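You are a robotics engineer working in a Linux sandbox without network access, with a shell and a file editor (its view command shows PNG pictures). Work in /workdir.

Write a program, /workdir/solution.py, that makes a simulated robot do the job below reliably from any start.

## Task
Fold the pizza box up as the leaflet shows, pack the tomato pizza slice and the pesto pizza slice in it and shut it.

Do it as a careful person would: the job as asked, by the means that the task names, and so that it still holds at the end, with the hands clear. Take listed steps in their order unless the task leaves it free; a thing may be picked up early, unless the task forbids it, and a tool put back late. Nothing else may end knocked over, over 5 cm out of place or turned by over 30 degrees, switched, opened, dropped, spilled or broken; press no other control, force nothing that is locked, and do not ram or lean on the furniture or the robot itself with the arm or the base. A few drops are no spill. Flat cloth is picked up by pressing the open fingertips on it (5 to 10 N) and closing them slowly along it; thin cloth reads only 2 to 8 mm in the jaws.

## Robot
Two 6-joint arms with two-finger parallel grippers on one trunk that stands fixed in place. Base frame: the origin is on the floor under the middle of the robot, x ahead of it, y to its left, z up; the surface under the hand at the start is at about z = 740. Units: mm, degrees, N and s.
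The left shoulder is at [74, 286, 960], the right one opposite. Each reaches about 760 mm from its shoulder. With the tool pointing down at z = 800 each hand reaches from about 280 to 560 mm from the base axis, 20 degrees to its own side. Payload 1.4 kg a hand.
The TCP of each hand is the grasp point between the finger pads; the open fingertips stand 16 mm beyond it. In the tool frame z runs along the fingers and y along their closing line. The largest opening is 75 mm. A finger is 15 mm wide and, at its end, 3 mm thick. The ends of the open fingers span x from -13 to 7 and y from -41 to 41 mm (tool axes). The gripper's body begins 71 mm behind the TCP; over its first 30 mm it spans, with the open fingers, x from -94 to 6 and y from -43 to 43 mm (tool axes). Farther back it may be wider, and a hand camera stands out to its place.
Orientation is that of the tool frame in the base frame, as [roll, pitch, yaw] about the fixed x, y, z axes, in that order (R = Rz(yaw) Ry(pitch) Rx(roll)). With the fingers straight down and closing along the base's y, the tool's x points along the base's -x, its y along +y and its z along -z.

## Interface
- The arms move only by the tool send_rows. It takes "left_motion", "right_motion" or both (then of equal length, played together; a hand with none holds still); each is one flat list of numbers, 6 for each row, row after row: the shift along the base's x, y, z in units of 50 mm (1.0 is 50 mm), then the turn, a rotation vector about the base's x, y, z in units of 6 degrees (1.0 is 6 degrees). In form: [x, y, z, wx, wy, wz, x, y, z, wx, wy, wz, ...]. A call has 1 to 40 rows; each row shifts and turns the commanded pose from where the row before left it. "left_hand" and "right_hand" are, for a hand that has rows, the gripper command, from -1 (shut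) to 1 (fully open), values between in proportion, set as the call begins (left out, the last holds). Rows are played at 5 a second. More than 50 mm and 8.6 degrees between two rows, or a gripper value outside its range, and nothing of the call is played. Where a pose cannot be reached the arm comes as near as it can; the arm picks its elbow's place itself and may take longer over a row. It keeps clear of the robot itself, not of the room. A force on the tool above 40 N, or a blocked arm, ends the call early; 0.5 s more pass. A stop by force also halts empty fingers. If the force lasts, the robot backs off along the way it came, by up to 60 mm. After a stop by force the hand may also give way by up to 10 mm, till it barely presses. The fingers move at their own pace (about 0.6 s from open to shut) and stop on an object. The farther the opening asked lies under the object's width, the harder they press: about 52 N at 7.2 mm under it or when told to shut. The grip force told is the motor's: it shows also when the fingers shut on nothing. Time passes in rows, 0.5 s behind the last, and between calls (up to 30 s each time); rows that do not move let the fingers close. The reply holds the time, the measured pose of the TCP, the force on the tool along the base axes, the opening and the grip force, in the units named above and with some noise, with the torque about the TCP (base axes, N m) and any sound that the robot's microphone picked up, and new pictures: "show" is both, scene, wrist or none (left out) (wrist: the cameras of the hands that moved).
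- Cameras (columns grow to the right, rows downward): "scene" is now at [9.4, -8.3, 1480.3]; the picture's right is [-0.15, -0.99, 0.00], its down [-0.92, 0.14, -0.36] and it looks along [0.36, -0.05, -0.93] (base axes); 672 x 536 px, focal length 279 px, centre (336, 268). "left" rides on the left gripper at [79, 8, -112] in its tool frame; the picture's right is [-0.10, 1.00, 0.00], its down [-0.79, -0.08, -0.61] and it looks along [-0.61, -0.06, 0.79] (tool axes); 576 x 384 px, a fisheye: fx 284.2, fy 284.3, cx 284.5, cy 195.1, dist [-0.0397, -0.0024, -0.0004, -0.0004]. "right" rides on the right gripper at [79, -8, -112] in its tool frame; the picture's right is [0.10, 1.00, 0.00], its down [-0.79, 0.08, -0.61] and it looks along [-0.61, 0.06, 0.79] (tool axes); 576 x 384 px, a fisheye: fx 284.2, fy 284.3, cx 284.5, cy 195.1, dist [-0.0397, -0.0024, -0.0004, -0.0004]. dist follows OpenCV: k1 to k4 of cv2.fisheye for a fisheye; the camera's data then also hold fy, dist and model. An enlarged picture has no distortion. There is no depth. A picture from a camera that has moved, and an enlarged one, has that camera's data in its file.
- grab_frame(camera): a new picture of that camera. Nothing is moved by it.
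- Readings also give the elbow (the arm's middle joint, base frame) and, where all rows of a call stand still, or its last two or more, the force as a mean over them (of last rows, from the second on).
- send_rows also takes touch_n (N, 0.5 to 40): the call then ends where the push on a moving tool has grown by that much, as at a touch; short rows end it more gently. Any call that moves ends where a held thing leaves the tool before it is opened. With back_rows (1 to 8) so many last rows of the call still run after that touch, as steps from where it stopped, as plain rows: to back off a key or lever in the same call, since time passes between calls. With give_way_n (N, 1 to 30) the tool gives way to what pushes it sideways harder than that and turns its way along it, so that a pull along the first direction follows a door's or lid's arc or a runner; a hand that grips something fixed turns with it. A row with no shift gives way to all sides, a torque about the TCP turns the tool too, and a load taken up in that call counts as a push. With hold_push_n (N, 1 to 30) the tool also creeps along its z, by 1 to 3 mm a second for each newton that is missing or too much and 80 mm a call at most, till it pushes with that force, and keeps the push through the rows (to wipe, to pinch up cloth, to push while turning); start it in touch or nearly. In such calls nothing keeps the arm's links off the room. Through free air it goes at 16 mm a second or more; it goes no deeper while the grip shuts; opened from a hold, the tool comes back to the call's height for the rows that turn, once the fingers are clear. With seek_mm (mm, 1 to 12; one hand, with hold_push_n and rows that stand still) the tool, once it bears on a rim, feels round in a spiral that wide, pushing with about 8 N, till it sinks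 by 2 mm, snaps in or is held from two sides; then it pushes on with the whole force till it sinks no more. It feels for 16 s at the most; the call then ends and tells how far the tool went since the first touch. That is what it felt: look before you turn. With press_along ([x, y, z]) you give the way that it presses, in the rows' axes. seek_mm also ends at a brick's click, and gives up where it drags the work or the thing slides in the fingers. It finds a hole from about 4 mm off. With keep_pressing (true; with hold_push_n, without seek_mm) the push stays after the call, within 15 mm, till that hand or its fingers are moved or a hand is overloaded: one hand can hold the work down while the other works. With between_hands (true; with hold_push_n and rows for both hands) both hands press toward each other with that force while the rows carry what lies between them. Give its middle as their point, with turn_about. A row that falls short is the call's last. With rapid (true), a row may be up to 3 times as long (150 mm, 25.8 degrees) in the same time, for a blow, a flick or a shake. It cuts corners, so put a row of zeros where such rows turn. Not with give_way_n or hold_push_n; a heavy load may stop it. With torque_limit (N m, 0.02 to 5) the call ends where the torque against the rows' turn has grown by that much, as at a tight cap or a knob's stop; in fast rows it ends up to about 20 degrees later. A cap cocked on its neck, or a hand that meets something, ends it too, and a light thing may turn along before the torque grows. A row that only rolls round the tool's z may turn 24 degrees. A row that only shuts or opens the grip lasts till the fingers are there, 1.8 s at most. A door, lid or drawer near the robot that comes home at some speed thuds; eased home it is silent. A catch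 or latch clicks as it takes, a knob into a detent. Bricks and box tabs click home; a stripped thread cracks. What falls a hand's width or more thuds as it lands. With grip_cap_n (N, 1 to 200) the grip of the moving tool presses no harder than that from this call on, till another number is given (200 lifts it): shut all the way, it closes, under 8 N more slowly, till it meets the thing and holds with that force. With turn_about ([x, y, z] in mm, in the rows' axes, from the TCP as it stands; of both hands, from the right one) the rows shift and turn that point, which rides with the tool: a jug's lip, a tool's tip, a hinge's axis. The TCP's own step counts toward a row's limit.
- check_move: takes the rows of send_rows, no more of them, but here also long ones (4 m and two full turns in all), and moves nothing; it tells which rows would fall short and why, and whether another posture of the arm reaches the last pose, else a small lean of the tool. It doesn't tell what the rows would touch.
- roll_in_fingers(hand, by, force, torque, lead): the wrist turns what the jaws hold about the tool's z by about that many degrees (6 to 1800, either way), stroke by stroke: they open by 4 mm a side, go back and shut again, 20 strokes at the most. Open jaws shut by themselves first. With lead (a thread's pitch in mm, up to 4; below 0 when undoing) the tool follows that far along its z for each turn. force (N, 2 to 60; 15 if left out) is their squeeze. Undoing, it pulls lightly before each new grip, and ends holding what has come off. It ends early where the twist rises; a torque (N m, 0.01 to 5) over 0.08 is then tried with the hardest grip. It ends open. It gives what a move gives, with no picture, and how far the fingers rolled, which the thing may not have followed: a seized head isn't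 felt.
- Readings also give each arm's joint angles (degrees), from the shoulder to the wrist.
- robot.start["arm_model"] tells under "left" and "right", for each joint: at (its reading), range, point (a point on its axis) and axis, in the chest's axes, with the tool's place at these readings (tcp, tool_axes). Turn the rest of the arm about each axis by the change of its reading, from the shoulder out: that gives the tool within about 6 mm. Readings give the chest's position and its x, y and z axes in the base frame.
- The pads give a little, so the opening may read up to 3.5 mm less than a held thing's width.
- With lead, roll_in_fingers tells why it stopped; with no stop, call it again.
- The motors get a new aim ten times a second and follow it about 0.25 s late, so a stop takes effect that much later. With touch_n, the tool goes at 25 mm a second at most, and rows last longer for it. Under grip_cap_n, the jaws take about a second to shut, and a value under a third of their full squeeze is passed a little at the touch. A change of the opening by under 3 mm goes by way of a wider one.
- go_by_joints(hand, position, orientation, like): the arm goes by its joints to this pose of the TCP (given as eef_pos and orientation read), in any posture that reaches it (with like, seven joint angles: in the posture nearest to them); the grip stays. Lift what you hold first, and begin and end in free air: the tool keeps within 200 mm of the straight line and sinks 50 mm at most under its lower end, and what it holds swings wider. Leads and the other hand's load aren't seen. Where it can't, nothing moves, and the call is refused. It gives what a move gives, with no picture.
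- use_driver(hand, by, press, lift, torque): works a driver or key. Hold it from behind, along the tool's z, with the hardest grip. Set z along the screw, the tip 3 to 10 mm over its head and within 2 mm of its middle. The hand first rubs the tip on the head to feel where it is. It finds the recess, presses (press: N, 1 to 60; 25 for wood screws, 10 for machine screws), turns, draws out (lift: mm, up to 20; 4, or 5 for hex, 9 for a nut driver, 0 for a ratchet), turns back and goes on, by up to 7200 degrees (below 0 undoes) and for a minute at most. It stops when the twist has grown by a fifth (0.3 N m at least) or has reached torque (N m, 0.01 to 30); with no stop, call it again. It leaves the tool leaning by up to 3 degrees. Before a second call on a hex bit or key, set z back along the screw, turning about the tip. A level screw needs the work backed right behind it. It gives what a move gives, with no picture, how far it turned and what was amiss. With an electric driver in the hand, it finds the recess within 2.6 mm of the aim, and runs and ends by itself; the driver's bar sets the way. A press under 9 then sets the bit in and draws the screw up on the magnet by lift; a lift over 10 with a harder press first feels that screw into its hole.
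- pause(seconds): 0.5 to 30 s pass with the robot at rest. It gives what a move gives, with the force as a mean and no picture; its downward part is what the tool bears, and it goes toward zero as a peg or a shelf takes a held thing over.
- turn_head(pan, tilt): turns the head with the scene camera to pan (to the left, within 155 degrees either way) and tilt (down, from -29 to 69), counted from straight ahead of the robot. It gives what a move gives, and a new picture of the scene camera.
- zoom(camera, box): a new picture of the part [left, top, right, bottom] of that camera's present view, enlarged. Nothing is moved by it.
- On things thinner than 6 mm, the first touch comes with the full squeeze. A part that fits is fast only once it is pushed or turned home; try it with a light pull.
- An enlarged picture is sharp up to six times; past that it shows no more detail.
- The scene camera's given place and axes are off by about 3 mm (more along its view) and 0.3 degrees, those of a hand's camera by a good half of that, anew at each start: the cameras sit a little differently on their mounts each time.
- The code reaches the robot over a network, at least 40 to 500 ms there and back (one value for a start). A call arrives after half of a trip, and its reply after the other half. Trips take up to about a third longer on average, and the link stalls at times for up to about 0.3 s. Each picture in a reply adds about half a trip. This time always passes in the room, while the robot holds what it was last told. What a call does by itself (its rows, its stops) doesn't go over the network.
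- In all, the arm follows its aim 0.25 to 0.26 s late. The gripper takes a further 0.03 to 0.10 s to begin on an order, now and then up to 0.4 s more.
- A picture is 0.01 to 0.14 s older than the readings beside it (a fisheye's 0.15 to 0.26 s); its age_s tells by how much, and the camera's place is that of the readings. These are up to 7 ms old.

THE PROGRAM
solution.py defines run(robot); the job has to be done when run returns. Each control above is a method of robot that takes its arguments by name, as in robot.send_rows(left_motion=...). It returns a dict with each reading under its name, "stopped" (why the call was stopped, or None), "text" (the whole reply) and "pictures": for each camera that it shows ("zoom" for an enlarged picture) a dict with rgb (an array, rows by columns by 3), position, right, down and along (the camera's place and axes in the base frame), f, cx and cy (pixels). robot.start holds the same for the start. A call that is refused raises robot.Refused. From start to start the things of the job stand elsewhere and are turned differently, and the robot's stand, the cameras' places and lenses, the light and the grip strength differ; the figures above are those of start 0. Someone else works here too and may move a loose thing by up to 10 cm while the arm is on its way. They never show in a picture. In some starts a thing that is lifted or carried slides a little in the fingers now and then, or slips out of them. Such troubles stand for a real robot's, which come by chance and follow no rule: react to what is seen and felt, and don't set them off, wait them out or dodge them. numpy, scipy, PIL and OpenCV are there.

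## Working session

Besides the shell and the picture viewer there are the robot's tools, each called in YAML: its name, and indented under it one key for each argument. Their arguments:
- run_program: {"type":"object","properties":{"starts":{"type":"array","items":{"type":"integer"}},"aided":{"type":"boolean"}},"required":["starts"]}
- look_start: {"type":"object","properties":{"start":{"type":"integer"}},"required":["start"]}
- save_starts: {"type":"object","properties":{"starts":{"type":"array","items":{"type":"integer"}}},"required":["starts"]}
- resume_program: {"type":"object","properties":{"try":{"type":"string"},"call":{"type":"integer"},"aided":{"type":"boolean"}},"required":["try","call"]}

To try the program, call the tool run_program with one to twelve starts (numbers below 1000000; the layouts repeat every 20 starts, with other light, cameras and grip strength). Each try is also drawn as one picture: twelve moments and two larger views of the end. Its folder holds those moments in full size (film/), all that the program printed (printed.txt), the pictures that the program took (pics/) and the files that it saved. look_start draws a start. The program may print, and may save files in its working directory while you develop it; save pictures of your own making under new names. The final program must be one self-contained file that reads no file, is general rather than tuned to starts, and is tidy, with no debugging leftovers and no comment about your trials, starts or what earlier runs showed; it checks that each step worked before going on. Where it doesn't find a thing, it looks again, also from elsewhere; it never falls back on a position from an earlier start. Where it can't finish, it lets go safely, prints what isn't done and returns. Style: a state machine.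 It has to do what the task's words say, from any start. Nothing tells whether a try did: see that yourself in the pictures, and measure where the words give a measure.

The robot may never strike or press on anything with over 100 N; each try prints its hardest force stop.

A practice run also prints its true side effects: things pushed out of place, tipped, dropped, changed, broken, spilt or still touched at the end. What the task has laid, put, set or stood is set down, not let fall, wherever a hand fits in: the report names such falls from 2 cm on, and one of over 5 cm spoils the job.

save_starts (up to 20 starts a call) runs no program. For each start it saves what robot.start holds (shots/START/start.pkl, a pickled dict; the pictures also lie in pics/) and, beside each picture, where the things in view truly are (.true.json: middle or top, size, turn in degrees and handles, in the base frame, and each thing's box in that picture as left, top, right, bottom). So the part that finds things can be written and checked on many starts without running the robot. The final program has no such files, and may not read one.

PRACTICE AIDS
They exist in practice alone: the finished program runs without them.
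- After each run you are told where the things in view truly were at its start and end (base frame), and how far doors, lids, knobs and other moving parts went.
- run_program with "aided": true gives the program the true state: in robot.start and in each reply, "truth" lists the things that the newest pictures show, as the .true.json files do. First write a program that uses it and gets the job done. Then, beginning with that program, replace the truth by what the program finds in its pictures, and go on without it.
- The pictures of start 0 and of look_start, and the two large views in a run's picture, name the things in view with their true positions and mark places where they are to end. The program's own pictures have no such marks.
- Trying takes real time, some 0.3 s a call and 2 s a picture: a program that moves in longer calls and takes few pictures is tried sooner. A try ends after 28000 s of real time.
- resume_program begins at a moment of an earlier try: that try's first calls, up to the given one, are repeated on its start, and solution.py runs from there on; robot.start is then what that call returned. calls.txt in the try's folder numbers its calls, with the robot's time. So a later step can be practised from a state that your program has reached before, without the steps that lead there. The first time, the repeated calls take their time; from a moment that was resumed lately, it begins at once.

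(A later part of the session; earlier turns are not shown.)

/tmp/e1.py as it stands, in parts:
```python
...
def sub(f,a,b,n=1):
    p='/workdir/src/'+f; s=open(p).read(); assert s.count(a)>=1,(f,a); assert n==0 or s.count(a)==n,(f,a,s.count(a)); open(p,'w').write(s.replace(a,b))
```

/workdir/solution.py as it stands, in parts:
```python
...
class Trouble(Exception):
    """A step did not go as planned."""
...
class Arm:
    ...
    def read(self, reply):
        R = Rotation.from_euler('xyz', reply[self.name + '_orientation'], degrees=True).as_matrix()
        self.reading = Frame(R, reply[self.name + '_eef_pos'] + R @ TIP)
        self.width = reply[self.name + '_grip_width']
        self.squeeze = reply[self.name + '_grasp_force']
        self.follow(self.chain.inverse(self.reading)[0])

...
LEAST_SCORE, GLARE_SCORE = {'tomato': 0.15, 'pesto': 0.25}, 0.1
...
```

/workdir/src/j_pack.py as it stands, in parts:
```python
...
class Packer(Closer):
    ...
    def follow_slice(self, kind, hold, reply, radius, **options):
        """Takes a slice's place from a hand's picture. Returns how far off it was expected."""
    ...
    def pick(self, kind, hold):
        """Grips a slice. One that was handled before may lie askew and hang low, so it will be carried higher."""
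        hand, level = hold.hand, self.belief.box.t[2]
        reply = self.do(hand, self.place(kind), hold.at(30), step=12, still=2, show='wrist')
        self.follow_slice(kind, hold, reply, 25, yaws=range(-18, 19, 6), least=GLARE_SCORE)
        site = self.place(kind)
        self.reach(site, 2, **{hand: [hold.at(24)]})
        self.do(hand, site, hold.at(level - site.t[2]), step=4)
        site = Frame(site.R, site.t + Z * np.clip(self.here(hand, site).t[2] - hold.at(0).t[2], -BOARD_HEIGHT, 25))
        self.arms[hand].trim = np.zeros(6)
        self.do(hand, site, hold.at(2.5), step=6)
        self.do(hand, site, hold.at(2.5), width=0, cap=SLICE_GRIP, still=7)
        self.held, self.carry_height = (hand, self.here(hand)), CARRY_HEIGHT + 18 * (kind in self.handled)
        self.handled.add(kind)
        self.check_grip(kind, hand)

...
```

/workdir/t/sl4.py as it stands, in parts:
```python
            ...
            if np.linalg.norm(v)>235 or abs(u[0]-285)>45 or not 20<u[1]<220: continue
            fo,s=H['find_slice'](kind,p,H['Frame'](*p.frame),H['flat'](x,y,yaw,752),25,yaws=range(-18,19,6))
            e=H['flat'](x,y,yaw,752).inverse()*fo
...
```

View /workdir/m.png

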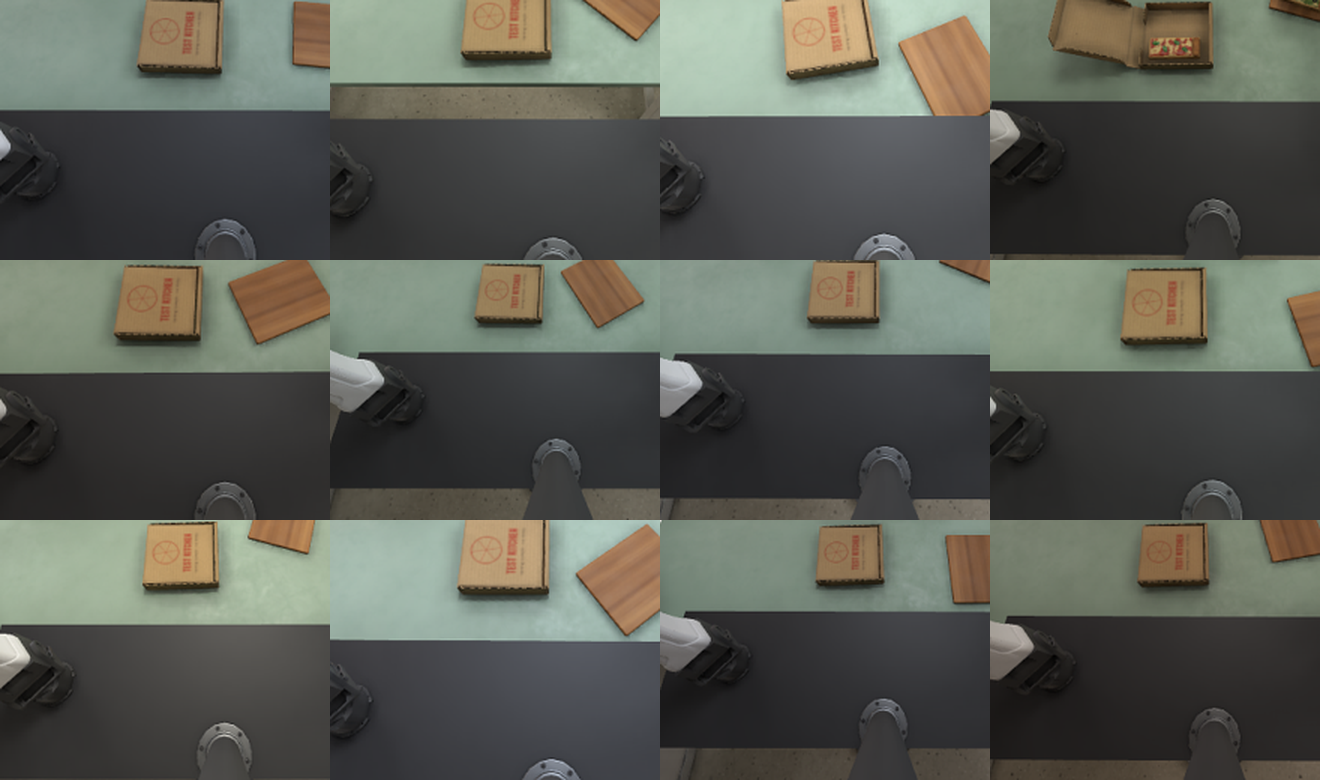

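```bash
cd /workdir; python3 - <<'E'
exec(open('/tmp/e1.py').read())
sub('j_pack.py', "        self.follow_slice(kind, hold, reply, 25, yaws=range(-18, 19, 6), least=GLARE_SCORE)\n", """        if self.follow_slice(kind, hold, reply, 110, yaws=range(-18, 19, 6), least=GLARE_SCORE) > 40:
            raise Trouble('the %s slice has been moved' % kind)
""")
E
python3 mk.py final; grep -n "def apart" -A5 solution.py; sed -i 's/,25,yaws/,110,yaws/' t/sl4.py; python3 t/sl4.py; cd t; timeout 300 python3 smoke.py 6 | tail
```

```text
94:def apart(a, b):
95-    """Distance between two places on the table, with 2 mm for each degree."""
96-    return math.hypot(*(a.t - b.t)[:2], 2 * bearing(*(a.R.T @ b.R)[:2, 0]))
97-
98-
99-HOME = flat(0, 0, 0)
101_start62 521 t d202 s0.49 (5,-1,-0) | 522 t d170 s0.45 (4,-2,-0) | 537 p d201 s0.60 (8,-1,0) | 538 p d168 s0.44 (7,-2,1)
101_start64 547 t d207 s0.52 (-7,1,-2) | 548 t d169 s0.53 (-4,2,-2) | 564 p d186 s0.70 (-0,2,0) | 565 p d158 s0.64 (-1,0,-1)
101_start65 575 t d202 s0.48 (-4,-7,3) | 576 t d162 s0.46 (-1,-6,2) | 593 p d194 s0.56 (0,-7,2) | 594 p d161 s0.46 (1,-6,2)
101_start66 488 t d198 s0.51 (-4,3,2) | 489 t d162 s0.51 (-5,3,2) | 506 p d192 s0.67 (-4,5,1) | 507 p d163 s0.53 (-4,4,1)
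101_start67 522 t d196 s0.54 (-3,0,-1) | 523 t d162 s0.50 (-2,0,-1) | 540 p d198 s0.68 (-4,-1,-1) | 541 p d164 s0.55 (-4,0,-1)
101_start68 483 t d193 s0.54 (-1,-2,-0) | 484 t d164 s0.53 (0,0,-0) | 501 p d188 s0.67 (-0,-2,-0) | 502 p d162 s0.53 (1,1,-0)
101_start70 581 t d189 s0.51 (1,-4,2) | 582 t d166 s0.50 (1,-3,2) | 599 p d193 s0.69 (5,-3,2) | 600 p d163 s0.65 (4,-2,2)
107_start1000 544 t d195 s0.49 (-7,-8,-2) | 545 t d160 s0.47 (-6,-6,-2) | 562 p d194 s0.66 (-6,-4,-3) | 563 p d162 s0.57 (-16,-31,-3)
107_start1001 657 t d198 s0.52 (-2,-2,1) | 658 t d164 s0.51 (-1,-2,2) | 675 p d193 s0.66 (1,-2,1) | 676 p d160 s0.63 (0,-1,0)
107_start1002 498 t d199 s0.49 (2,-2,-0) | 499 t d165 s0.45 (-1,-4,1) | 514 p d203 s0.61 (4,-2,0) | 515 p d164 s0.47 (2,-2,0)
107_start1003 565 t d200 s0.51 (-4,4,-2) | 566 t d170 s0.47 (-4,2,-2) | 582 p d192 s0.54 (-5,5,-3) | 583 p d164 s0.22 (-5,2,-3) | 598 p d190 s0.54 (-6,5,-3) | 599 p d164 s0.20 (-7,0,-3)
107_start1004 527 t d204 s0.52 (-5,1,-2) | 528 t d168 s0.52 (-2,3,-0) | 544 p d185 s0.63 (2,3,-1) | 545 p d158 s0.56 (2,2,-1)
107_start1005 715 t d198 s0.47 (-4,-7,3) | 716 t d166 s0.45 (-3,-5,3) | 733 p d192 s0.54 (0,-7,2) | 734 p d162 s0.46 (1,-5,2)
107_start1006 541 t d197 s0.50 (-6,6,2) | 542 t d161 s0.51 (-8,4,2) | 559 p d191 s0.65 (-6,8,1) | 560 p d164 s0.53 (-6,7,-0)
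107_start1007 691 t d195 s0.53 (-1,2,-0) | 692 t d166 s0.51 (-1,1,-1) | 709 p d204 s0.74 (-2,1,-1) | 710 p d169 s0.67 (-2,0,-1)
107_start1008 573 t d193 s0.50 (-2,-1,-0) | 574 t d159 s0.47 (-3,-1,-0) | 591 p d188 s0.62 (-2,-1,-0) | 592 p d160 s0.37 (-2,0,-0)
107_start1009 475 t d203 s0.51 (2,5,2) | 476 t d169 s0.50 (4,5,4) | 491 p d184 s0.64 (8,1,1) | 492 p d155 s0.58 (9,3,-0)
107_start1010 604 t d196 s0.52 (1,-5,3) | 605 t d165 s0.51 (0,-3,2) | 622 p d199 s0.65 (3,-2,2) | 623 p d164 s0.66 (2,-1,2)
107_start1011 553 t d199 s0.53 (6,-8,1) | 554 t d162 s0.53 (8,-4,1) | 571 p d198 s0.64 (5,-6,1) | 572 p d162 s0.61 (6,-2,1)
start 6 calls 452 8s
```

run_program:
  starts: [1012,1013,1014,1015,1016,1017,1018,1019,1020,1021,1022,1023]

```text
start 1012: the program ran to its end; ended at 1751 s after 663 calls; force stops 1, the hardest at 40 N; side effects: none; picture: runs/108_start1012/film.png
truly, at the start (base frame, mm): pizza box middle [413.0, 233.0, 741.0], turned -30.0 degrees; tomato pizza slice middle [512.0, -158.0, 763.0], turned -128.0 degrees; pizza box inside top [414.0, 234.0, 743.0], turned -30.0 degrees; pesto pizza slice middle [587.0, -223.0, 763.0], turned -135.0 degrees; pizza box left front ear middle [273.0, 190.0, 741.0], turned to 0.0 degrees (shut 90.0, open 0.0); pizza box wall top middle [350.0, 122.0, 741.0], turned to 0.0 degrees (shut 90.0, open 0.0); pizza box front wall middle [360.0, 141.0, 741.0], turned to -0.0 degrees (shut 90.0, open 0.0); pizza box inner wall middle [339.0, 104.0, 741.0], turned to 0.0 degrees (shut 90.0, open 0.0); pizza box left side middle [326.0, 283.0, 741.0], turned to 0.0 degrees (shut 90.0, open 0.0); pizza box right front ear middle [447.0, 91.0, 741.0], turned to 0.0 degrees (shut 90.0, open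 0.0); pizza box right side middle [500.0, 183.0, 741.0], turned to 0.0 degrees (shut 90.0, open 0.0); pizza box left back ear middle [378.0, 373.0, 741.0], turned to 0.0 degrees (shut 90.0, open 0.0); pizza box back wall middle [465.0, 324.0, 741.0], turned to -0.0 degrees (shut 90.0, open 0.0); slim beaker middle [450.0, -690.0, 796.0], turned -90.0 degrees; beaker ring middle [307.0, -739.0, 748.0], turned -82.0 degrees; pizza box right back ear middle [551.0, 274.0, 741.0], turned to 0.0 degrees (shut 90.0, open 0.0)
truly, at the end (base frame, mm): pizza box middle [339.0, 95.0, 741.0], turned 1.0 degrees; tomato pizza slice middle [303.0, 92.0, 754.0], turned -89.0 degrees; pizza box inside top [339.0, 96.0, 743.0], turned 1.0 degrees; pesto pizza slice middle [379.0, 94.0, 754.0], turned -90.0 degrees; beaker ring middle [307.0, -739.0, 748.0], turned -82.0 degrees; slim beaker middle [450.0, -690.0, 796.0], turned -90.0 degrees; pizza box left back ear middle [276.0, 177.0, 760.0], turned to 89.2 degrees (shut 90.0, open 0.0); pizza box back wall middle [337.0, 182.0, 760.0], turned to 86.7 degrees (shut 90.0, open 0.0); pizza box right back ear middle [397.0, 180.0, 760.0], turned to 89.2 degrees (shut 90.0, open 0.0); spacer tube middle [480.0, -800.0, 790.0], turned -90.0 degrees
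truly, parts that move: pizza box left front ear turns from 90 (shut) to 0 (open) degrees: 0 at the start, -27.9 to 150 on the way, 89.5 at the end; pizza box wall top turns from 90 (shut) to 0 (open) degrees: 0 at the start, -0.1 to 98.2 on the way, 81.5 at the end; pizza box front wall turns from 90 (shut) to 0 (open) degrees: -0 at the start, -0.1 to 90.7 on the way, 89.2 at the end; pizza box inner wall turns from 90 (shut) to 0 (open) degrees: 0 at the start, -0.8 to 109.6 on the way, 97.4 at the end; pizza box left side turns from 90 (shut) to 0 (open) degrees: 0 at the start, 0 to 146.1 on the way, 89.5 at the end; pizza box right front ear turns from 90 (shut) to 0 (open) degrees: 0 at the start, -23 to 149.1 on the way, 89.4 at the end; pizza box right side turns from 90 (shut) to 0 (open) degrees: 0 at the start, 0 to 144 on the way, 89.5 at the end; pizza box left back ear turns from 90 (shut) to 0 (open) degrees: 0 at the start, -27.9 to 148.6 on the way, 89.2 at the end

start 1013: the program ran to its end; ended at 1638 s after 579 calls; force stops 0; side effects: none; picture: runs/108_start1013/film.png
truly, at the start (base frame, mm): pizza box middle [392.0, 174.0, 741.0], turned 14.0 degrees; tomato pizza slice middle [507.0, -149.0, 763.0], turned 128.0 degrees; pizza box inside top [392.0, 176.0, 743.0], turned 14.0 degrees; pesto pizza slice middle [425.0, -206.0, 763.0], turned 121.0 degrees; pizza box left side middle [295.0, 150.0, 741.0], turned to 0.0 degrees (shut 90.0, open 0.0); pizza box left back ear middle [270.0, 251.0, 741.0], turned to 0.0 degrees (shut 90.0, open 0.0); pizza box back wall middle [367.0, 276.0, 741.0], turned to -0.0 degrees (shut 90.0, open 0.0); pizza box left front ear middle [321.0, 47.0, 741.0], turned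 to 0.0 degrees (shut 90.0, open 0.0); pizza box front wall middle [417.0, 72.0, 741.0], turned to -0.0 degrees (shut 90.0, open 0.0); pizza box left lid wing middle [254.0, 354.0, 741.0], turned to 0.0 degrees (shut 90.0, open 0.0); pizza box wall top middle [423.0, 50.0, 741.0], turned to 0.0 degrees (shut 90.0, open 0.0); pizza box lid middle [343.0, 373.0, 741.0], turned to 0.0 degrees (shut 90.0, open 0.0); pizza box right side middle [489.0, 198.0, 741.0], turned to 0.0 degrees (shut 90.0, open 0.0); pizza box inner wall middle [428.0, 30.0, 741.0], turned to 0.0 degrees (shut 90.0, open 0.0); pizza box right back ear middle [464.0, 299.0, 741.0], turned to 0.0 degrees (shut 90.0, open 0.0); pizza box right front ear middle [515.0, 95.0, 741.0], turned to 0.0 degrees (shut 90.0, open 0.0)
truly, at the end (base frame, mm): pizza box middle [343.0, 86.0, 741.0], turned 1.0 degrees; tomato pizza slice middle [310.0, 83.0, 754.0], turned -90.0 degrees; pizza box inside top [343.0, 88.0, 743.0], turned 1.0 degrees; pesto pizza slice middle [379.0, 88.0, 754.0], turned -90.0 degrees; beaker ring middle [357.0, -739.0, 748.0], turned -82.0 degrees; slim beaker middle [500.0, -690.0, 796.0], turned -90.0 degrees; pizza box left back ear middle [282.0, 169.0, 760.0], turned to 89.2 degrees (shut 90.0, open 0.0); pizza box back wall middle [342.0, 174.0, 760.0], turned to 86.4 degrees (shut 90.0, open 0.0); pizza box right back ear middle [402.0, 170.0, 760.0], turned to 89.2 degrees (shut 90.0, open 0.0)
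truly, parts that move: pizza box left side turns from 90 (shut) to 0 (open) degrees: 0 at the start, 0 to 146.2 on the way, 89.5 at the end; pizza box left back ear turns from 90 (shut) to 0 (open) degrees: 0 at the start, -27.9 to 148.7 on the way, 89.2 at the end; pizza box back wall turns from 90 (shut) to 0 (open) degrees: -0 at the start, -0.9 to 90.7 on the way, 86.4 at the end; pizza box left front ear turns from 90 (shut) to 0 (open) degrees: 0 at the start, -28 to 149.3 on the way, 89.5 at the end; pizza box front wall turns from 90 (shut) to 0 (open) degrees: -0 at the start, -0.1 to 90.7 on the way, 89.3 at the end; pizza box left lid wing turns from 90 (shut) to 0 (open) degrees: 0 at the start, 0 to 154.9 on the way, 89.3 at the end; pizza box wall top turns from 90 (shut) to 0 (open) degrees: 0 at the start, 0 to 98.5 on the way, 81.9 at the end; pizza box lid turns from 90 (shut) to 0 (open) degrees: 0 at the start, -0.5 to 95.9 on the way, 95.9 at the end

start 1014: the program ran to its end; ended at 1972 s after 637 calls; force stops 0; side effects: none; picture: runs/108_start1014/film.png
truly, at the start (base frame, mm): pizza box middle [363.0, 202.0, 741.0], turned -16.0 degrees; tomato pizza slice middle [617.0, -101.0, 763.0], turned 61.0 degrees; pizza box inside top [363.0, 203.0, 743.0], turned -16.0 degrees; pesto pizza slice middle [532.0, -48.0, 763.0], turned 54.0 degrees; pizza box left side middle [266.0, 229.0, 741.0], turned to 0.0 degrees (shut 90.0, open 0.0); pizza box back wall middle [392.0, 303.0, 741.0], turned to -0.0 degrees (shut 90.0, open 0.0); pizza box left back ear middle [296.0, 329.0, 741.0], turned to 0.0 degrees (shut 90.0, open 0.0); pizza box front wall middle [334.0, 100.0, 741.0], turned to -0.0 degrees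 (shut 90.0, open 0.0); pizza box left front ear middle [238.0, 127.0, 741.0], turned to 0.0 degrees (shut 90.0, open 0.0); pizza box right side middle [459.0, 174.0, 741.0], turned to 0.0 degrees (shut 90.0, open 0.0); pizza box wall top middle [328.0, 79.0, 741.0], turned to 0.0 degrees (shut 90.0, open 0.0); pizza box inner wall middle [322.0, 59.0, 741.0], turned to 0.0 degrees (shut 90.0, open 0.0); pizza box right back ear middle [487.0, 275.0, 741.0], turned to 0.0 degrees (shut 90.0, open 0.0); pizza box right front ear middle [430.0, 72.0, 741.0], turned to 0.0 degrees (shut 90.0, open 0.0); pizza box lid middle [419.0, 399.0, 741.0], turned to 0.0 degrees (shut 90.0, open 0.0); pizza box left lid wing middle [333.0, 426.0, 741.0], turned to 0.0 degrees (shut 90.0, open 0.0)
truly, at the end (base frame, mm): pizza box middle [345.0, 100.0, 741.0], turned -2.0 degrees; tomato pizza slice middle [305.0, 107.0, 754.0], turned 88.0 degrees; pizza box inside top [345.0, 102.0, 743.0], turned -2.0 degrees; pesto pizza slice middle [383.0, 105.0, 754.0], turned 87.0 degrees; beaker ring middle [357.0, -689.0, 748.0], turned -82.0 degrees; slim beaker middle [500.0, -640.0, 796.0], turned -90.0 degrees; pizza box left back ear middle [288.0, 186.0, 760.0], turned to 89.2 degrees (shut 90.0, open 0.0); pizza box back wall middle [348.0, 188.0, 760.0], turned to 86.5 degrees (shut 90.0, open 0.0); pizza box right back ear middle [408.0, 181.0, 759.0], turned to 89.3 degrees (shut 90.0, open 0.0); spacer tube middle [530.0, -750.0, 790.0], turned -90.0 degrees
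truly, parts that move: pizza box left side turns from 90 (shut) to 0 (open) degrees: 0 at the start, 0 to 147.9 on the way, 89.5 at the end; pizza box back wall turns from 90 (shut) to 0 (open) degrees: -0 at the start, -1.1 to 90.7 on the way, 86.5 at the end; pizza box left back ear turns from 90 (shut) to 0 (open) degrees: 0 at the start, -28 to 148.4 on the way, 89.2 at the end; pizza box front wall turns from 90 (shut) to 0 (open) degrees: -0 at the start, -0.1 to 90.7 on the way, 89.2 at the end; pizza box left front ear turns from 90 (shut) to 0 (open) degrees: 0 at the start, -27.8 to 149.8 on the way, 89.5 at the end; pizza box right side turns from 90 (shut) to 0 (open) degrees: 0 at the start, 0 to 157.9 on the way, 91.7 at the end; pizza box wall top turns from 90 (shut) to 0 (open) degrees: 0 at the start, 0 to 98.6 on the way, 81.6 at the end; pizza box inner wall turns from 90 (shut) to 0 (open) degrees: 0 at the start, -1 to 109.9 on the way, 97.2 at the end

start 1015: the program ran to its end; ended at 1553 s after 604 calls; force stops 2, the hardest at 40 N; side effects: none; picture: runs/108_start1015/film.png
truly, at the start (base frame, mm): pizza box middle [342.0, 265.0, 741.0], turned -7.0 degrees; tomato pizza slice middle [589.0, -79.0, 763.0], turned 75.0 degrees; pizza box inside top [342.0, 267.0, 743.0], turned -7.0 degrees; pesto pizza slice middle [494.0, -47.0, 763.0], turned 68.0 degrees; pizza box right side middle [441.0, 254.0, 741.0], turned to 0.0 degrees (shut 90.0, open 0.0); pizza box back wall middle [354.0, 370.0, 741.0], turned to -0.0 degrees (shut 90.0, open 0.0); pizza box right back ear middle [453.0, 358.0, 741.0], turned to 0.0 degrees (shut 90.0, open 0.0); pizza box left side middle [242.0, 277.0, 741.0],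 turned to 0.0 degrees (shut 90.0, open 0.0); pizza box front wall middle [330.0, 161.0, 741.0], turned to -0.0 degrees (shut 90.0, open 0.0); pizza box left back ear middle [254.0, 380.0, 741.0], turned to 0.0 degrees (shut 90.0, open 0.0); pizza box wall top middle [327.0, 139.0, 741.0], turned to 0.0 degrees (shut 90.0, open 0.0); pizza box right front ear middle [429.0, 149.0, 741.0], turned to 0.0 degrees (shut 90.0, open 0.0); pizza box inner wall middle [325.0, 118.0, 741.0], turned to 0.0 degrees (shut 90.0, open 0.0); pizza box left front ear middle [230.0, 171.0, 741.0], turned to 0.0 degrees (shut 90.0, open 0.0); pizza box lid middle [365.0, 469.0, 741.0], turned to 0.0 degrees (shut 90.0, open 0.0); pizza box right lid wing middle [456.0, 461.0, 741.0], turned to 0.0 degrees (shut 90.0, open 0.0)
truly, at the end (base frame, mm): pizza box middle [344.0, 95.0, 741.0], turned 1.0 degrees; tomato pizza slice middle [308.0, 96.0, 754.0], turned 91.0 degrees; pizza box inside top [344.0, 97.0, 743.0], turned 1.0 degrees; pesto pizza slice middle [380.0, 98.0, 754.0], turned 91.0 degrees; beaker ring middle [357.0, -689.0, 748.0], turned -82.0 degrees; slim beaker middle [500.0, -640.0, 796.0], turned -90.0 degrees; pizza box left back ear middle [283.0, 178.0, 760.0], turned to 89.2 degrees (shut 90.0, open 0.0); pizza box back wall middle [343.0, 183.0, 760.0], turned to 86.4 degrees (shut 90.0, open 0.0); pizza box right back ear middle [403.0, 180.0, 760.0], turned to 89.2 degrees (shut 90.0, open 0.0); spacer tube middle [530.0, -750.0, 790.0], turned -90.0 degrees
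truly, parts that move: pizza box right side turns from 90 (shut) to 0 (open) degrees: 0 at the start, 0 to 145.1 on the way, 89.6 at the end; pizza box back wall turns from 90 (shut) to 0 (open) degrees: -0 at the start, -1 to 90.7 on the way, 86.4 at the end; pizza box right back ear turns from 90 (shut) to 0 (open) degrees: 0 at the start, -23.1 to 133.6 on the way, 89.2 at the end; pizza box left side turns from 90 (shut) to 0 (open) degrees: 0 at the start, 0 to 141.2 on the way, 89.5 at the end; pizza box front wall turns from 90 (shut) to 0 (open) degrees: -0 at the start, -0.1 to 90.8 on the way, 89.2 at the end; pizza box left back ear turns from 90 (shut) to 0 (open) degrees: 0 at the start, -11.3 to 149.8 on the way, 89.2 at the end; pizza box wall top turns from 90 (shut) to 0 (open) degrees: 0 at the start, 0 to 98.2 on the way, 81.1 at the end; pizza box right front ear turns from 90 (shut) to 0 (open) degrees: 0 at the start, -22.7 to 147.7 on the way, 89.4 at the end

start 1016: the program ran to its end; ended at 1563 s after 587 calls; force stops 1, the hardest at 40 N; side effects: none; picture: runs/108_start1016/film.png
truly, at the start (base frame, mm): pizza box middle [410.0, 166.0, 741.0], turned -8.0 degrees; tomato pizza slice middle [579.0, -154.0, 763.0], turned 41.0 degrees; pizza box inside top [410.0, 168.0, 743.0], turned -8.0 degrees; pesto pizza slice middle [518.0, -75.0, 763.0], turned 34.0 degrees; pizza box left side middle [311.0, 181.0, 741.0], turned to 0.0 degrees (shut 90.0, open 0.0); pizza box left back ear middle [326.0, 284.0, 741.0], turned to 0.0 degrees (shut 90.0, open 0.0); pizza box back wall middle [425.0, 271.0, 741.0], turned to -0.0 degrees (shut 90.0, open 0.0); pizza box left front ear middle [296.0, 76.0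, 741.0], turned to 0.0 degrees (shut 90.0, open 0.0); pizza box front wall middle [395.0, 62.0, 741.0], turned to -0.0 degrees (shut 90.0, open 0.0); pizza box wall top middle [392.0, 41.0, 741.0], turned to 0.0 degrees (shut 90.0, open 0.0); pizza box left lid wing middle [350.0, 385.0, 741.0], turned to 0.0 degrees (shut 90.0, open 0.0); pizza box right side middle [509.0, 152.0, 741.0], turned to 0.0 degrees (shut 90.0, open 0.0); pizza box lid middle [440.0, 370.0, 741.0], turned to 0.0 degrees (shut 90.0, open 0.0); pizza box right back ear middle [524.0, 255.0, 741.0], turned to 0.0 degrees (shut 90.0, open 0.0); pizza box inner wall middle [389.0, 19.0, 741.0], turned to 0.0 degrees (shut 90.0, open 0.0); pizza box right front ear middle [494.0, 47.0, 741.0], turned to 0.0 degrees (shut 90.0, open 0.0)
truly, at the end (base frame, mm): pizza box middle [341.0, 99.0, 741.0], turned 0.0 degrees; tomato pizza slice middle [300.0, 107.0, 754.0], turned 89.0 degrees; pizza box inside top [341.0, 100.0, 743.0], turned 0.0 degrees; pesto pizza slice middle [381.0, 106.0, 754.0], turned 90.0 degrees; beaker ring middle [357.0, -739.0, 748.0], turned -82.0 degrees; slim beaker middle [500.0, -690.0, 796.0], turned -90.0 degrees; pizza box left back ear middle [281.0, 182.0, 760.0], turned to 89.2 degrees (shut 90.0, open 0.0); pizza box back wall middle [341.0, 186.0, 760.0], turned to 86.7 degrees (shut 90.0, open 0.0); pizza box right back ear middle [401.0, 182.0, 760.0], turned to 89.2 degrees (shut 90.0, open 0.0)
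truly, parts that move: pizza box left side turns from 90 (shut) to 0 (open) degrees: 0 at the start, 0 to 144.5 on the way, 89.5 at the end; pizza box left back ear turns from 90 (shut) to 0 (open) degrees: 0 at the start, -19.5 to 148.1 on the way, 89.2 at the end; pizza box back wall turns from 90 (shut) to 0 (open) degrees: -0 at the start, -0.5 to 90.7 on the way, 86.7 at the end; pizza box left front ear turns from 90 (shut) to 0 (open) degrees: 0 at the start, -19.1 to 149.8 on the way, 89.5 at the end; pizza box front wall turns from 90 (shut) to 0 (open) degrees: -0 at the start, -0.1 to 90.7 on the way, 89.3 at the end; pizza box wall top turns from 90 (shut) to 0 (open) degrees: 0 at the start, 0 to 98.2 on the way, 80.1 at the end; pizza box left lid wing turns from 90 (shut) to 0 (open) degrees: 0 at the start, 0 to 156.2 on the way, 89.6 at the end; pizza box right side turns from 90 (shut) to 0 (open) degrees: 0 at the start, 0 to 148.8 on the way, 89.5 at the end
front_wall: the front wall has not stayed rolled in
packing: the right camera does not show the box as expected

start 1017: the program ran to its end; ended at 1403 s after 523 calls; force stops 1, the hardest at 40 N; side effects: none; picture: runs/108_start1017/film.png
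truly, at the start (base frame, mm): pizza box middle [401.0, 150.0, 741.0], turned -3.0 degrees; tomato pizza slice middle [472.0, -193.0, 763.0], turned 101.0 degrees; pizza box inside top [401.0, 151.0, 743.0], turned -3.0 degrees; pesto pizza slice middle [373.0, -207.0, 763.0], turned 94.0 degrees; serving board middle [423.0, -200.0, 746.0], turned 98.0 degrees; pizza box left lid wing middle [322.0, 363.0, 741.0], turned to 0.0 degrees (shut 90.0, open 0.0); pizza box inner wall middle [392.0, 1.0, 741.0], turned to 0.0 degrees (shut 90.0, open 0.0); pizza box lid flap middle [419.0, 450.0, 741.0], turned to 0.0 degrees (shut 90.0, open 0.0); pizza box wall top middle [393.0, 23.0, 741.0], turned to 0.0 degrees (shut 90.0, open 0.0); pizza box lid middle [413.0, 355.0, 741.0], turned to 0.0 degrees (shut 90.0, open 0.0); pizza box front wall middle [395.0, 45.0, 741.0], turned to -0.0 degrees (shut 90.0, open 0.0); pizza box left back ear middle [307.0, 260.0, 741.0], turned to 0.0 degrees (shut 90.0, open 0.0); pizza box right front ear middle [494.0, 38.0, 741.0], turned to 0.0 degrees (shut 90.0, open 0.0); pizza box left front ear middle [295.0, 50.0, 741.0], turned to 0.0 degrees (shut 90.0, open 0.0); pizza box back wall middle [407.0, 255.0, 741.0], turned to -0.0 degrees (shut 90.0, open 0.0); pizza box right lid wing middle [504.0, 352.0, 741.0], turned to 0.0 degrees (shut 90.0, open 0.0)
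truly, at the end (base frame, mm): pizza box middle [339.0, 102.0, 741.0], turned 1.0 degrees; tomato pizza slice middle [302.0, 103.0, 754.0], turned 90.0 degrees; pizza box inside top [339.0, 104.0, 743.0], turned 1.0 degrees; pesto pizza slice middle [373.0, 105.0, 754.0], turned 91.0 degrees; beaker ring middle [307.0, -739.0, 748.0], turned -82.0 degrees; slim beaker middle [450.0, -690.0, 796.0], turned -90.0 degrees; pizza box left back ear middle [278.0, 185.0, 760.0], turned to 89.2 degrees (shut 90.0, open 0.0); pizza box back wall middle [338.0, 190.0, 760.0], turned to 86.5 degrees (shut 90.0, open 0.0); pizza box right back ear middle [398.0, 186.0, 760.0], turned to 89.2 degrees (shut 90.0, open 0.0); serving board middle [423.0, -200.0, 746.0], turned 98.0 degrees; spacer tube middle [480.0, -800.0, 790.0], turned -90.0 degrees; pizza box left lid wing middle [262.0, 106.0, 761.0], turned to 88.8 degrees (shut 90.0, open 0.0); pizza box lid middle [339.0, 109.0, 775.0], turned to 95.8 degrees (shut 90.0, open 0.0)
truly, parts that move: pizza box left lid wing turns from 90 (shut) to 0 (open) degrees: 0 at the start, 0 to 157.2 on the way, 88.8 at the end; pizza box inner wall turns from 90 (shut) to 0 (open) degrees: 0 at the start, -0.2 to 109.8 on the way, 97.7 at the end; pizza box lid flap turns from 90 (shut) to 0 (open) degrees: 0 at the start, 0 to 116.1 on the way, 83.5 at the end; pizza box wall top turns from 90 (shut) to 0 (open) degrees: 0 at the start, 0 to 98.2 on the way, 81 at the end; pizza box lid turns from 90 (shut) to 0 (open) degrees: 0 at the start, -0.3 to 96 on the way, 95.8 at the end; pizza box front wall turns from 90 (shut) to 0 (open) degrees: -0 at the start, -0 to 91 on the way, 89.2 at the end; pizza box left back ear turns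 from 90 (shut) to 0 (open) degrees: 0 at the start, -19.6 to 146.6 on the way, 89.2 at the end; pizza box right front ear turns from 90 (shut) to 0 (open) degrees: 0 at the start, -25.5 to 145.8 on the way, 89.8 at the end

start 1018: the program ran to its end; ended at 1952 s after 624 calls; force stops 0; side effects: none; picture: runs/108_start1018/film.png
truly, at the start (base frame, mm): pizza box middle [452.0, 62.0, 741.0], turned -13.0 degrees; tomato pizza slice middle [501.0, -224.0, 763.0], turned 92.0 degrees; pizza box inside top [452.0, 64.0, 743.0], turned -13.0 degrees; pesto pizza slice middle [401.0, -222.0, 763.0], turned 85.0 degrees; pizza box left side middle [354.0, 85.0, 741.0], turned to 0.0 degrees (shut 90.0, open 0.0); pizza box left back ear middle [378.0, 186.0, 741.0], turned to 0.0 degrees (shut 90.0, open 0.0); pizza box left front ear middle [331.0, -19.0, 741.0], turned to 0.0 degrees (shut 90.0, open 0.0); pizza box back wall middle [475.0, 165.0, 741.0], turned to -0.0 degrees (shut 90.0, open 0.0); pizza box front wall middle [429.0, -40.0, 741.0], turned to -0.0 degrees (shut 90.0, open 0.0); pizza box left lid wing middle [409.0, 285.0, 741.0], turned to 0.0 degrees (shut 90.0, open 0.0); pizza box wall top middle [424.0, -62.0, 741.0], turned to 0.0 degrees (shut 90.0, open 0.0); pizza box inner wall middle [419.0, -83.0, 741.0], turned to 0.0 degrees (shut 90.0, open 0.0); pizza box lid middle [497.0, 262.0, 741.0], turned to 0.0 degrees (shut 90.0, open 0.0); pizza box right side middle [550.0, 40.0, 741.0], turned to 0.0 degrees (shut 90.0, open 0.0); pizza box right back ear middle [572.0, 142.0, 741.0], turned to 0.0 degrees (shut 90.0, open 0.0); pizza box right front ear middle [526.0, -63.0, 741.0], turned to 0.0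 degrees (shut 90.0, open 0.0)
truly, at the end (base frame, mm): pizza box middle [379.0, 111.0, 741.0], turned 1.0 degrees; tomato pizza slice middle [345.0, 118.0, 754.0], turned 90.0 degrees; pizza box inside top [379.0, 112.0, 743.0], turned 1.0 degrees; pesto pizza slice middle [412.0, 112.0, 754.0], turned 92.0 degrees; pizza box left back ear middle [318.0, 193.0, 760.0], turned to 89.7 degrees (shut 90.0, open 0.0); pizza box back wall middle [378.0, 198.0, 760.0], turned to 86.4 degrees (shut 90.0, open 0.0); serving board middle [451.0, -223.0, 746.0], turned 89.0 degrees; pizza box right back ear middle [439.0, 195.0, 760.0], turned to 89.2 degrees (shut 90.0, open 0.0); beaker ring middle [406.0, -839.0, 748.0], turned -82.0 degrees
truly, parts that move: pizza box left side turns from 90 (shut) to 0 (open) degrees: 0 at the start, 0 to 157.8 on the way, 90.1 at the end; pizza box left back ear turns from 90 (shut) to 0 (open) degrees: 0 at the start, -70.5 to 150 on the way, 89.7 at the end; pizza box left front ear turns from 90 (shut) to 0 (open) degrees: 0 at the start, -70.5 to 150.4 on the way, 89.5 at the end; pizza box back wall turns from 90 (shut) to 0 (open) degrees: -0 at the start, -1.1 to 90.7 on the way, 86.4 at the end; pizza box front wall turns from 90 (shut) to 0 (open) degrees: -0 at the start, -0.1 to 90.8 on the way, 89.3 at the end; pizza box left lid wing turns from 90 (shut) to 0 (open) degrees: 0 at the start, -0.3 to 161 on the way, 90.6 at the end; pizza box wall top turns from 90 (shut) to 0 (open) degrees: 0 at the start, 0 to 98.2 on the way, 81.8 at the end; pizza box inner wall turns from 90 (shut) to 0 (open) degrees: 0 at the start, 0 to 111 on the way, 97.5 at the end
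ears: the front ear- is not in the fingers
ears: a pose of the right hand is out of reach

start 1019: the program ran to its end; ended at 1459 s after 551 calls; force stops 1, the hardest at 40 N; side effects: none; picture: runs/108_start1019/film.png
truly, at the start (base frame, mm): pizza box middle [341.0, 104.0, 741.0], turned -22.0 degrees; tomato pizza slice middle [489.0, -169.0, 763.0], turned -129.0 degrees; pizza box inside top [342.0, 105.0, 743.0], turned -22.0 degrees; pesto pizza slice middle [563.0, -236.0, 763.0], turned -136.0 degrees; pizza box left side middle [248.0, 142.0, 741.0], turned to 0.0 degrees (shut 90.0, open 0.0); pizza box back wall middle [381.0, 201.0, 741.0], turned to -0.0 degrees (shut 90.0, open 0.0); pizza box left back ear middle [289.0, 238.0, 741.0], turned to 0.0 degrees (shut 90.0, open 0.0); pizza box front wall middle [301.0, 6.0, 741.0], turned to -0.0 degrees (shut 90.0, open 0.0); pizza box left front ear middle [208.0, 44.0, 741.0], turned to 0.0 degrees (shut 90.0, open 0.0); pizza box right side middle [433.0, 66.0, 741.0], turned to 0.0 degrees (shut 90.0, open 0.0); pizza box wall top middle [292.0, -14.0, 741.0], turned to 0.0 degrees (shut 90.0, open 0.0); pizza box right back ear middle [473.0, 162.0, 741.0], turned to 0.0 degrees (shut 90.0, open 0.0); pizza box inner wall middle [284.0, -34.0, 741.0], turned to 0.0 degrees (shut 90.0, open 0.0); pizza box lid middle [419.0, 293.0, 741.0], turned to 0.0 degrees (shut 90.0, open 0.0); pizza box right front ear middle [393.0, -32.0, 741.0], turned to 0.0 degrees (shut 90.0, open 0.0); pizza box left lid wing middle [336.0, 331.0, 741.0], turned to 0.0 degrees (shut 90.0, open 0.0)
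truly, at the end (base frame, mm): pizza box middle [341.0, 87.0, 741.0], turned -1.0 degrees; tomato pizza slice middle [308.0, 89.0, 754.0], turned -91.0 degrees; pizza box inside top [341.0, 89.0, 743.0], turned -1.0 degrees; pesto pizza slice middle [381.0, 86.0, 754.0], turned -91.0 degrees; pizza box left back ear middle [283.0, 172.0, 760.0], turned to 89.2 degrees (shut 90.0, open 0.0); pizza box back wall middle [344.0, 175.0, 760.0], turned to 86.9 degrees (shut 90.0, open 0.0); beaker ring middle [356.0, -839.0, 748.0], turned -82.0 degrees; pizza box right back ear middle [404.0, 169.0, 760.0], turned to 89.2 degrees (shut 90.0, open 0.0); slim beaker middle [500.0, -790.0, 796.0], turned -90.0 degrees
truly, parts that move: pizza box left side turns from 90 (shut) to 0 (open) degrees: 0 at the start, 0 to 148.9 on the way, 89.6 at the end; pizza box back wall turns from 90 (shut) to 0 (open) degrees: -0 at the start, -0.5 to 90.7 on the way, 86.9 at the end; pizza box left back ear turns from 90 (shut) to 0 (open) degrees: 0 at the start, -32.3 to 140 on the way, 89.2 at the end; pizza box front wall turns from 90 (shut) to 0 (open) degrees: -0 at the start, -0 to 90.7 on the way, 89.3 at the end; pizza box left front ear turns from 90 (shut) to 0 (open) degrees: 0 at the start, -31.6 to 149.5 on the way, 89.5 at the end; pizza box right side turns from 90 (shut) to 0 (open) degrees: 0 at the start, 0 to 144.9 on the way, 89.5 at the end; pizza box wall top turns from 90 (shut) to 0 (open) degrees: 0 at the start, 0 to 98.4 on the way, 80.2 at the end; pizza box right back ear turns from 90 (shut) to 0 (open) degrees: 0 at the start, -25.4 to 143.9 on the way, 89.2 at the end

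start 1020: the program ran to its end; ended at 1642 s after 561 calls; force stops 2, the hardest at 40 N; side effects: none; picture: runs/108_start1020/film.png
truly, at the start (base frame, mm): pizza box middle [281.0, 36.0, 741.0], turned 28.0 degrees; tomato pizza slice middle [362.0, -205.0, 763.0], turned 177.0 degrees; pizza box inside top [280.0, 37.0, 743.0], turned 28.0 degrees; pesto pizza slice middle [352.0, -305.0, 763.0], turned 170.0 degrees; serving board middle [357.0, -255.0, 746.0], turned 174.0 degrees; pizza box left front ear middle [241.0, -104.0, 741.0], turned to 0.0 degrees (shut 90.0, open 0.0); pizza box inner wall middle [349.0, -96.0, 741.0], turned to 0.0 degrees (shut 90.0, open 0.0); pizza box right lid wing middle [265.0, 262.0, 741.0], turned to 0.0 degrees (shut 90.0, open 0.0); pizza box wall top middle [339.0, -77.0, 741.0], turned to 0.0 degrees (shut 90.0, open 0.0); pizza box front wall middle [329.0, -57.0, 741.0], turned to -0.0 degrees (shut 90.0, open 0.0); pizza box lid flap middle [141.0, 302.0, 741.0], turned to 0.0 degrees (shut 90.0, open 0.0); pizza box lid middle [185.0, 218.0, 741.0], turned to 0.0 degrees (shut 90.0, open 0.0); pizza box right back ear middle [321.0, 175.0, 741.0], turned to 0.0 degrees (shut 90.0, open 0.0); pizza box left side middle [192.0, -11.0, 741.0], turned to 0.0 degrees (shut 90.0, open 0.0); pizza box right front ear middle [418.0, -12.0, 741.0], turned to 0.0 degrees (shut 90.0, open 0.0); pizza box back wall middle [232.0, 129.0, 741.0], turned to -0.0 degrees (shut 90.0, open 0.0)
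truly, at the end (base frame, mm): pizza box middle [346.0, 142.0, 741.0], turned 6.0 degrees; tomato pizza slice middle [362.0, -206.0, 763.0], turned 177.0 degrees; pizza box inside top [346.0, 144.0, 743.0], turned 6.0 degrees; pesto pizza slice middle [352.0, -305.0, 763.0], turned 170.0 degrees; pizza box inner wall middle [356.0, 52.0, 784.0], turned to 65.5 degrees (shut 90.0, open 0.0); pizza box wall top middle [358.0, 34.0, 775.0], turned to 42.7 degrees (shut 90.0, open 0.0); pizza box front wall middle [357.0, 45.0, 756.0], turned to 52.9 degrees (shut 90.0, open 0.0); pizza box left front ear middle [296.0, 53.0, 761.0], turned to 89.3 degrees (shut 90.0, open 0.0); pizza box right front ear middle [415.0, 66.0, 761.0], turned to 88.6 degrees (shut 90.0, open 0.0); pizza box right back ear middle [398.0, 233.0, 761.0], turned to 86.3 degrees (shut 90.0, open 0.0); pizza box left back ear middle [276.0, 221.0, 761.0], turned to 83.5 degrees (shut 90.0, open 0.0); pizza box right side middle [428.0, 151.0, 760.0], turned to 87.2 degrees (shut 90.0, open 0.0); pizza box left side middle [265.0, 133.0, 760.0], turned to 88.0 degrees (shut 90.0, open 0.0); pizza box back wall middle [335.0, 247.0, 741.0], turned to 0.0 degrees (shut 90.0, open 0.0); pizza box lid middle [324.0, 346.0, 741.0], turned to -0.0 degrees (shut 90.0, open 0.0); pizza box right lid wing middle [414.0, 359.0, 742.0], turned to 0.1 degrees (shut 90.0, open 0.0)
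truly, parts that move: pizza box left front ear turns from 90 (shut) to 0 (open) degrees: 0 at the start, -29.5 to 149.3 on the way, 89.3 at the end; pizza box inner wall turns from 90 (shut) to 0 (open) degrees: 0 at the start, -0.3 to 115.4 on the way, 65.5 at the end; pizza box right lid wing turns from 90 (shut) to 0 (open) degrees: 0 at the start, 0 to 0.1 on the way, 0.1 at the end; pizza box wall top turns from 90 (shut) to 0 (open) degrees: 0 at the start, 0 to 98.3 on the way, 42.7 at the end; pizza box front wall turns from 90 (shut) to 0 (open) degrees: -0 at the start, -0 to 91.1 on the way, 52.9 at the end; pizza box lid flap turns from 90 (shut) to 0 (open) degrees: 0 at the start, 0 to 0 on the way, 0 at the end; pizza box lid turns from 90 (shut) to 0 (open) degrees: 0 at the start, -0.2 to 0.2 on the way, -0 at the end; pizza box right back ear turns from 90 (shut) to 0 (open) degrees: 0 at the start, -27.2 to 146.1 on the way, 86.3 at the end
front_wall: the front wall has not stayed rolled in
front_wall: the front wall has not stayed rolled in
front_wall: the front wall has not stayed rolled in
front_wall: the front wall has not stayed rolled in
front_wall: the front wall has not stayed rolled in
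front_wall: the front wall has not stayed rolled in
front_wall: the front wall has not stayed rolled in
Not done: the front wall is not rolled in with its tabs home; the wings and the flap of the lid are not folded; the back wall is not up; the slices are not both packed; the lid is not shut.

start 1021: the program ran to its end; ended at 1308 s after 447 calls; force stops 0; side effects: none; picture: runs/108_start1021/film.png
truly, at the start (base frame, mm): pizza box middle [470.0, 170.0, 741.0], turned 14.0 degrees; tomato pizza slice middle [509.0, -116.0, 763.0], turned 141.0 degrees; pizza box inside top [470.0, 171.0, 743.0], turned 14.0 degrees; pesto pizza slice middle [442.0, -190.0, 763.0], turned 134.0 degrees; pizza box left side middle [373.0, 146.0, 741.0], turned to 0.0 degrees (shut 90.0, open 0.0); pizza box left back ear middle [348.0, 247.0, 741.0], turned to 0.0 degrees (shut 90.0, open 0.0); pizza box back wall middle [445.0, 272.0, 741.0], turned to -0.0 degrees (shut 90.0, open 0.0); pizza box left front ear middle [398.0, 43.0, 741.0], turned to 0.0 degrees (shut 90.0, open 0.0); pizza box left lid wing middle [332.0, 350.0, 741.0], turned to 0.0 degrees (shut 90.0, open 0.0); pizza box front wall middle [495.0, 67.0, 741.0], turned to -0.0 degrees (shut 90.0, open 0.0); pizza box wall top middle [500.0, 46.0, 741.0], turned to 0.0 degrees (shut 90.0, open 0.0); pizza box lid middle [421.0, 369.0, 741.0], turned to 0.0 degrees (shut 90.0, open 0.0); pizza box right side middle [567.0, 193.0, 741.0], turned to 0.0 degrees (shut 90.0, open 0.0); pizza box inner wall middle [505.0, 25.0, 741.0], turned to 0.0 degrees (shut 90.0, open 0.0); pizza box right back ear middle [542.0, 295.0, 741.0], turned to 0.0 degrees (shut 90.0, open 0.0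); beaker ring middle [407.0, -739.0, 748.0], turned -82.0 degrees
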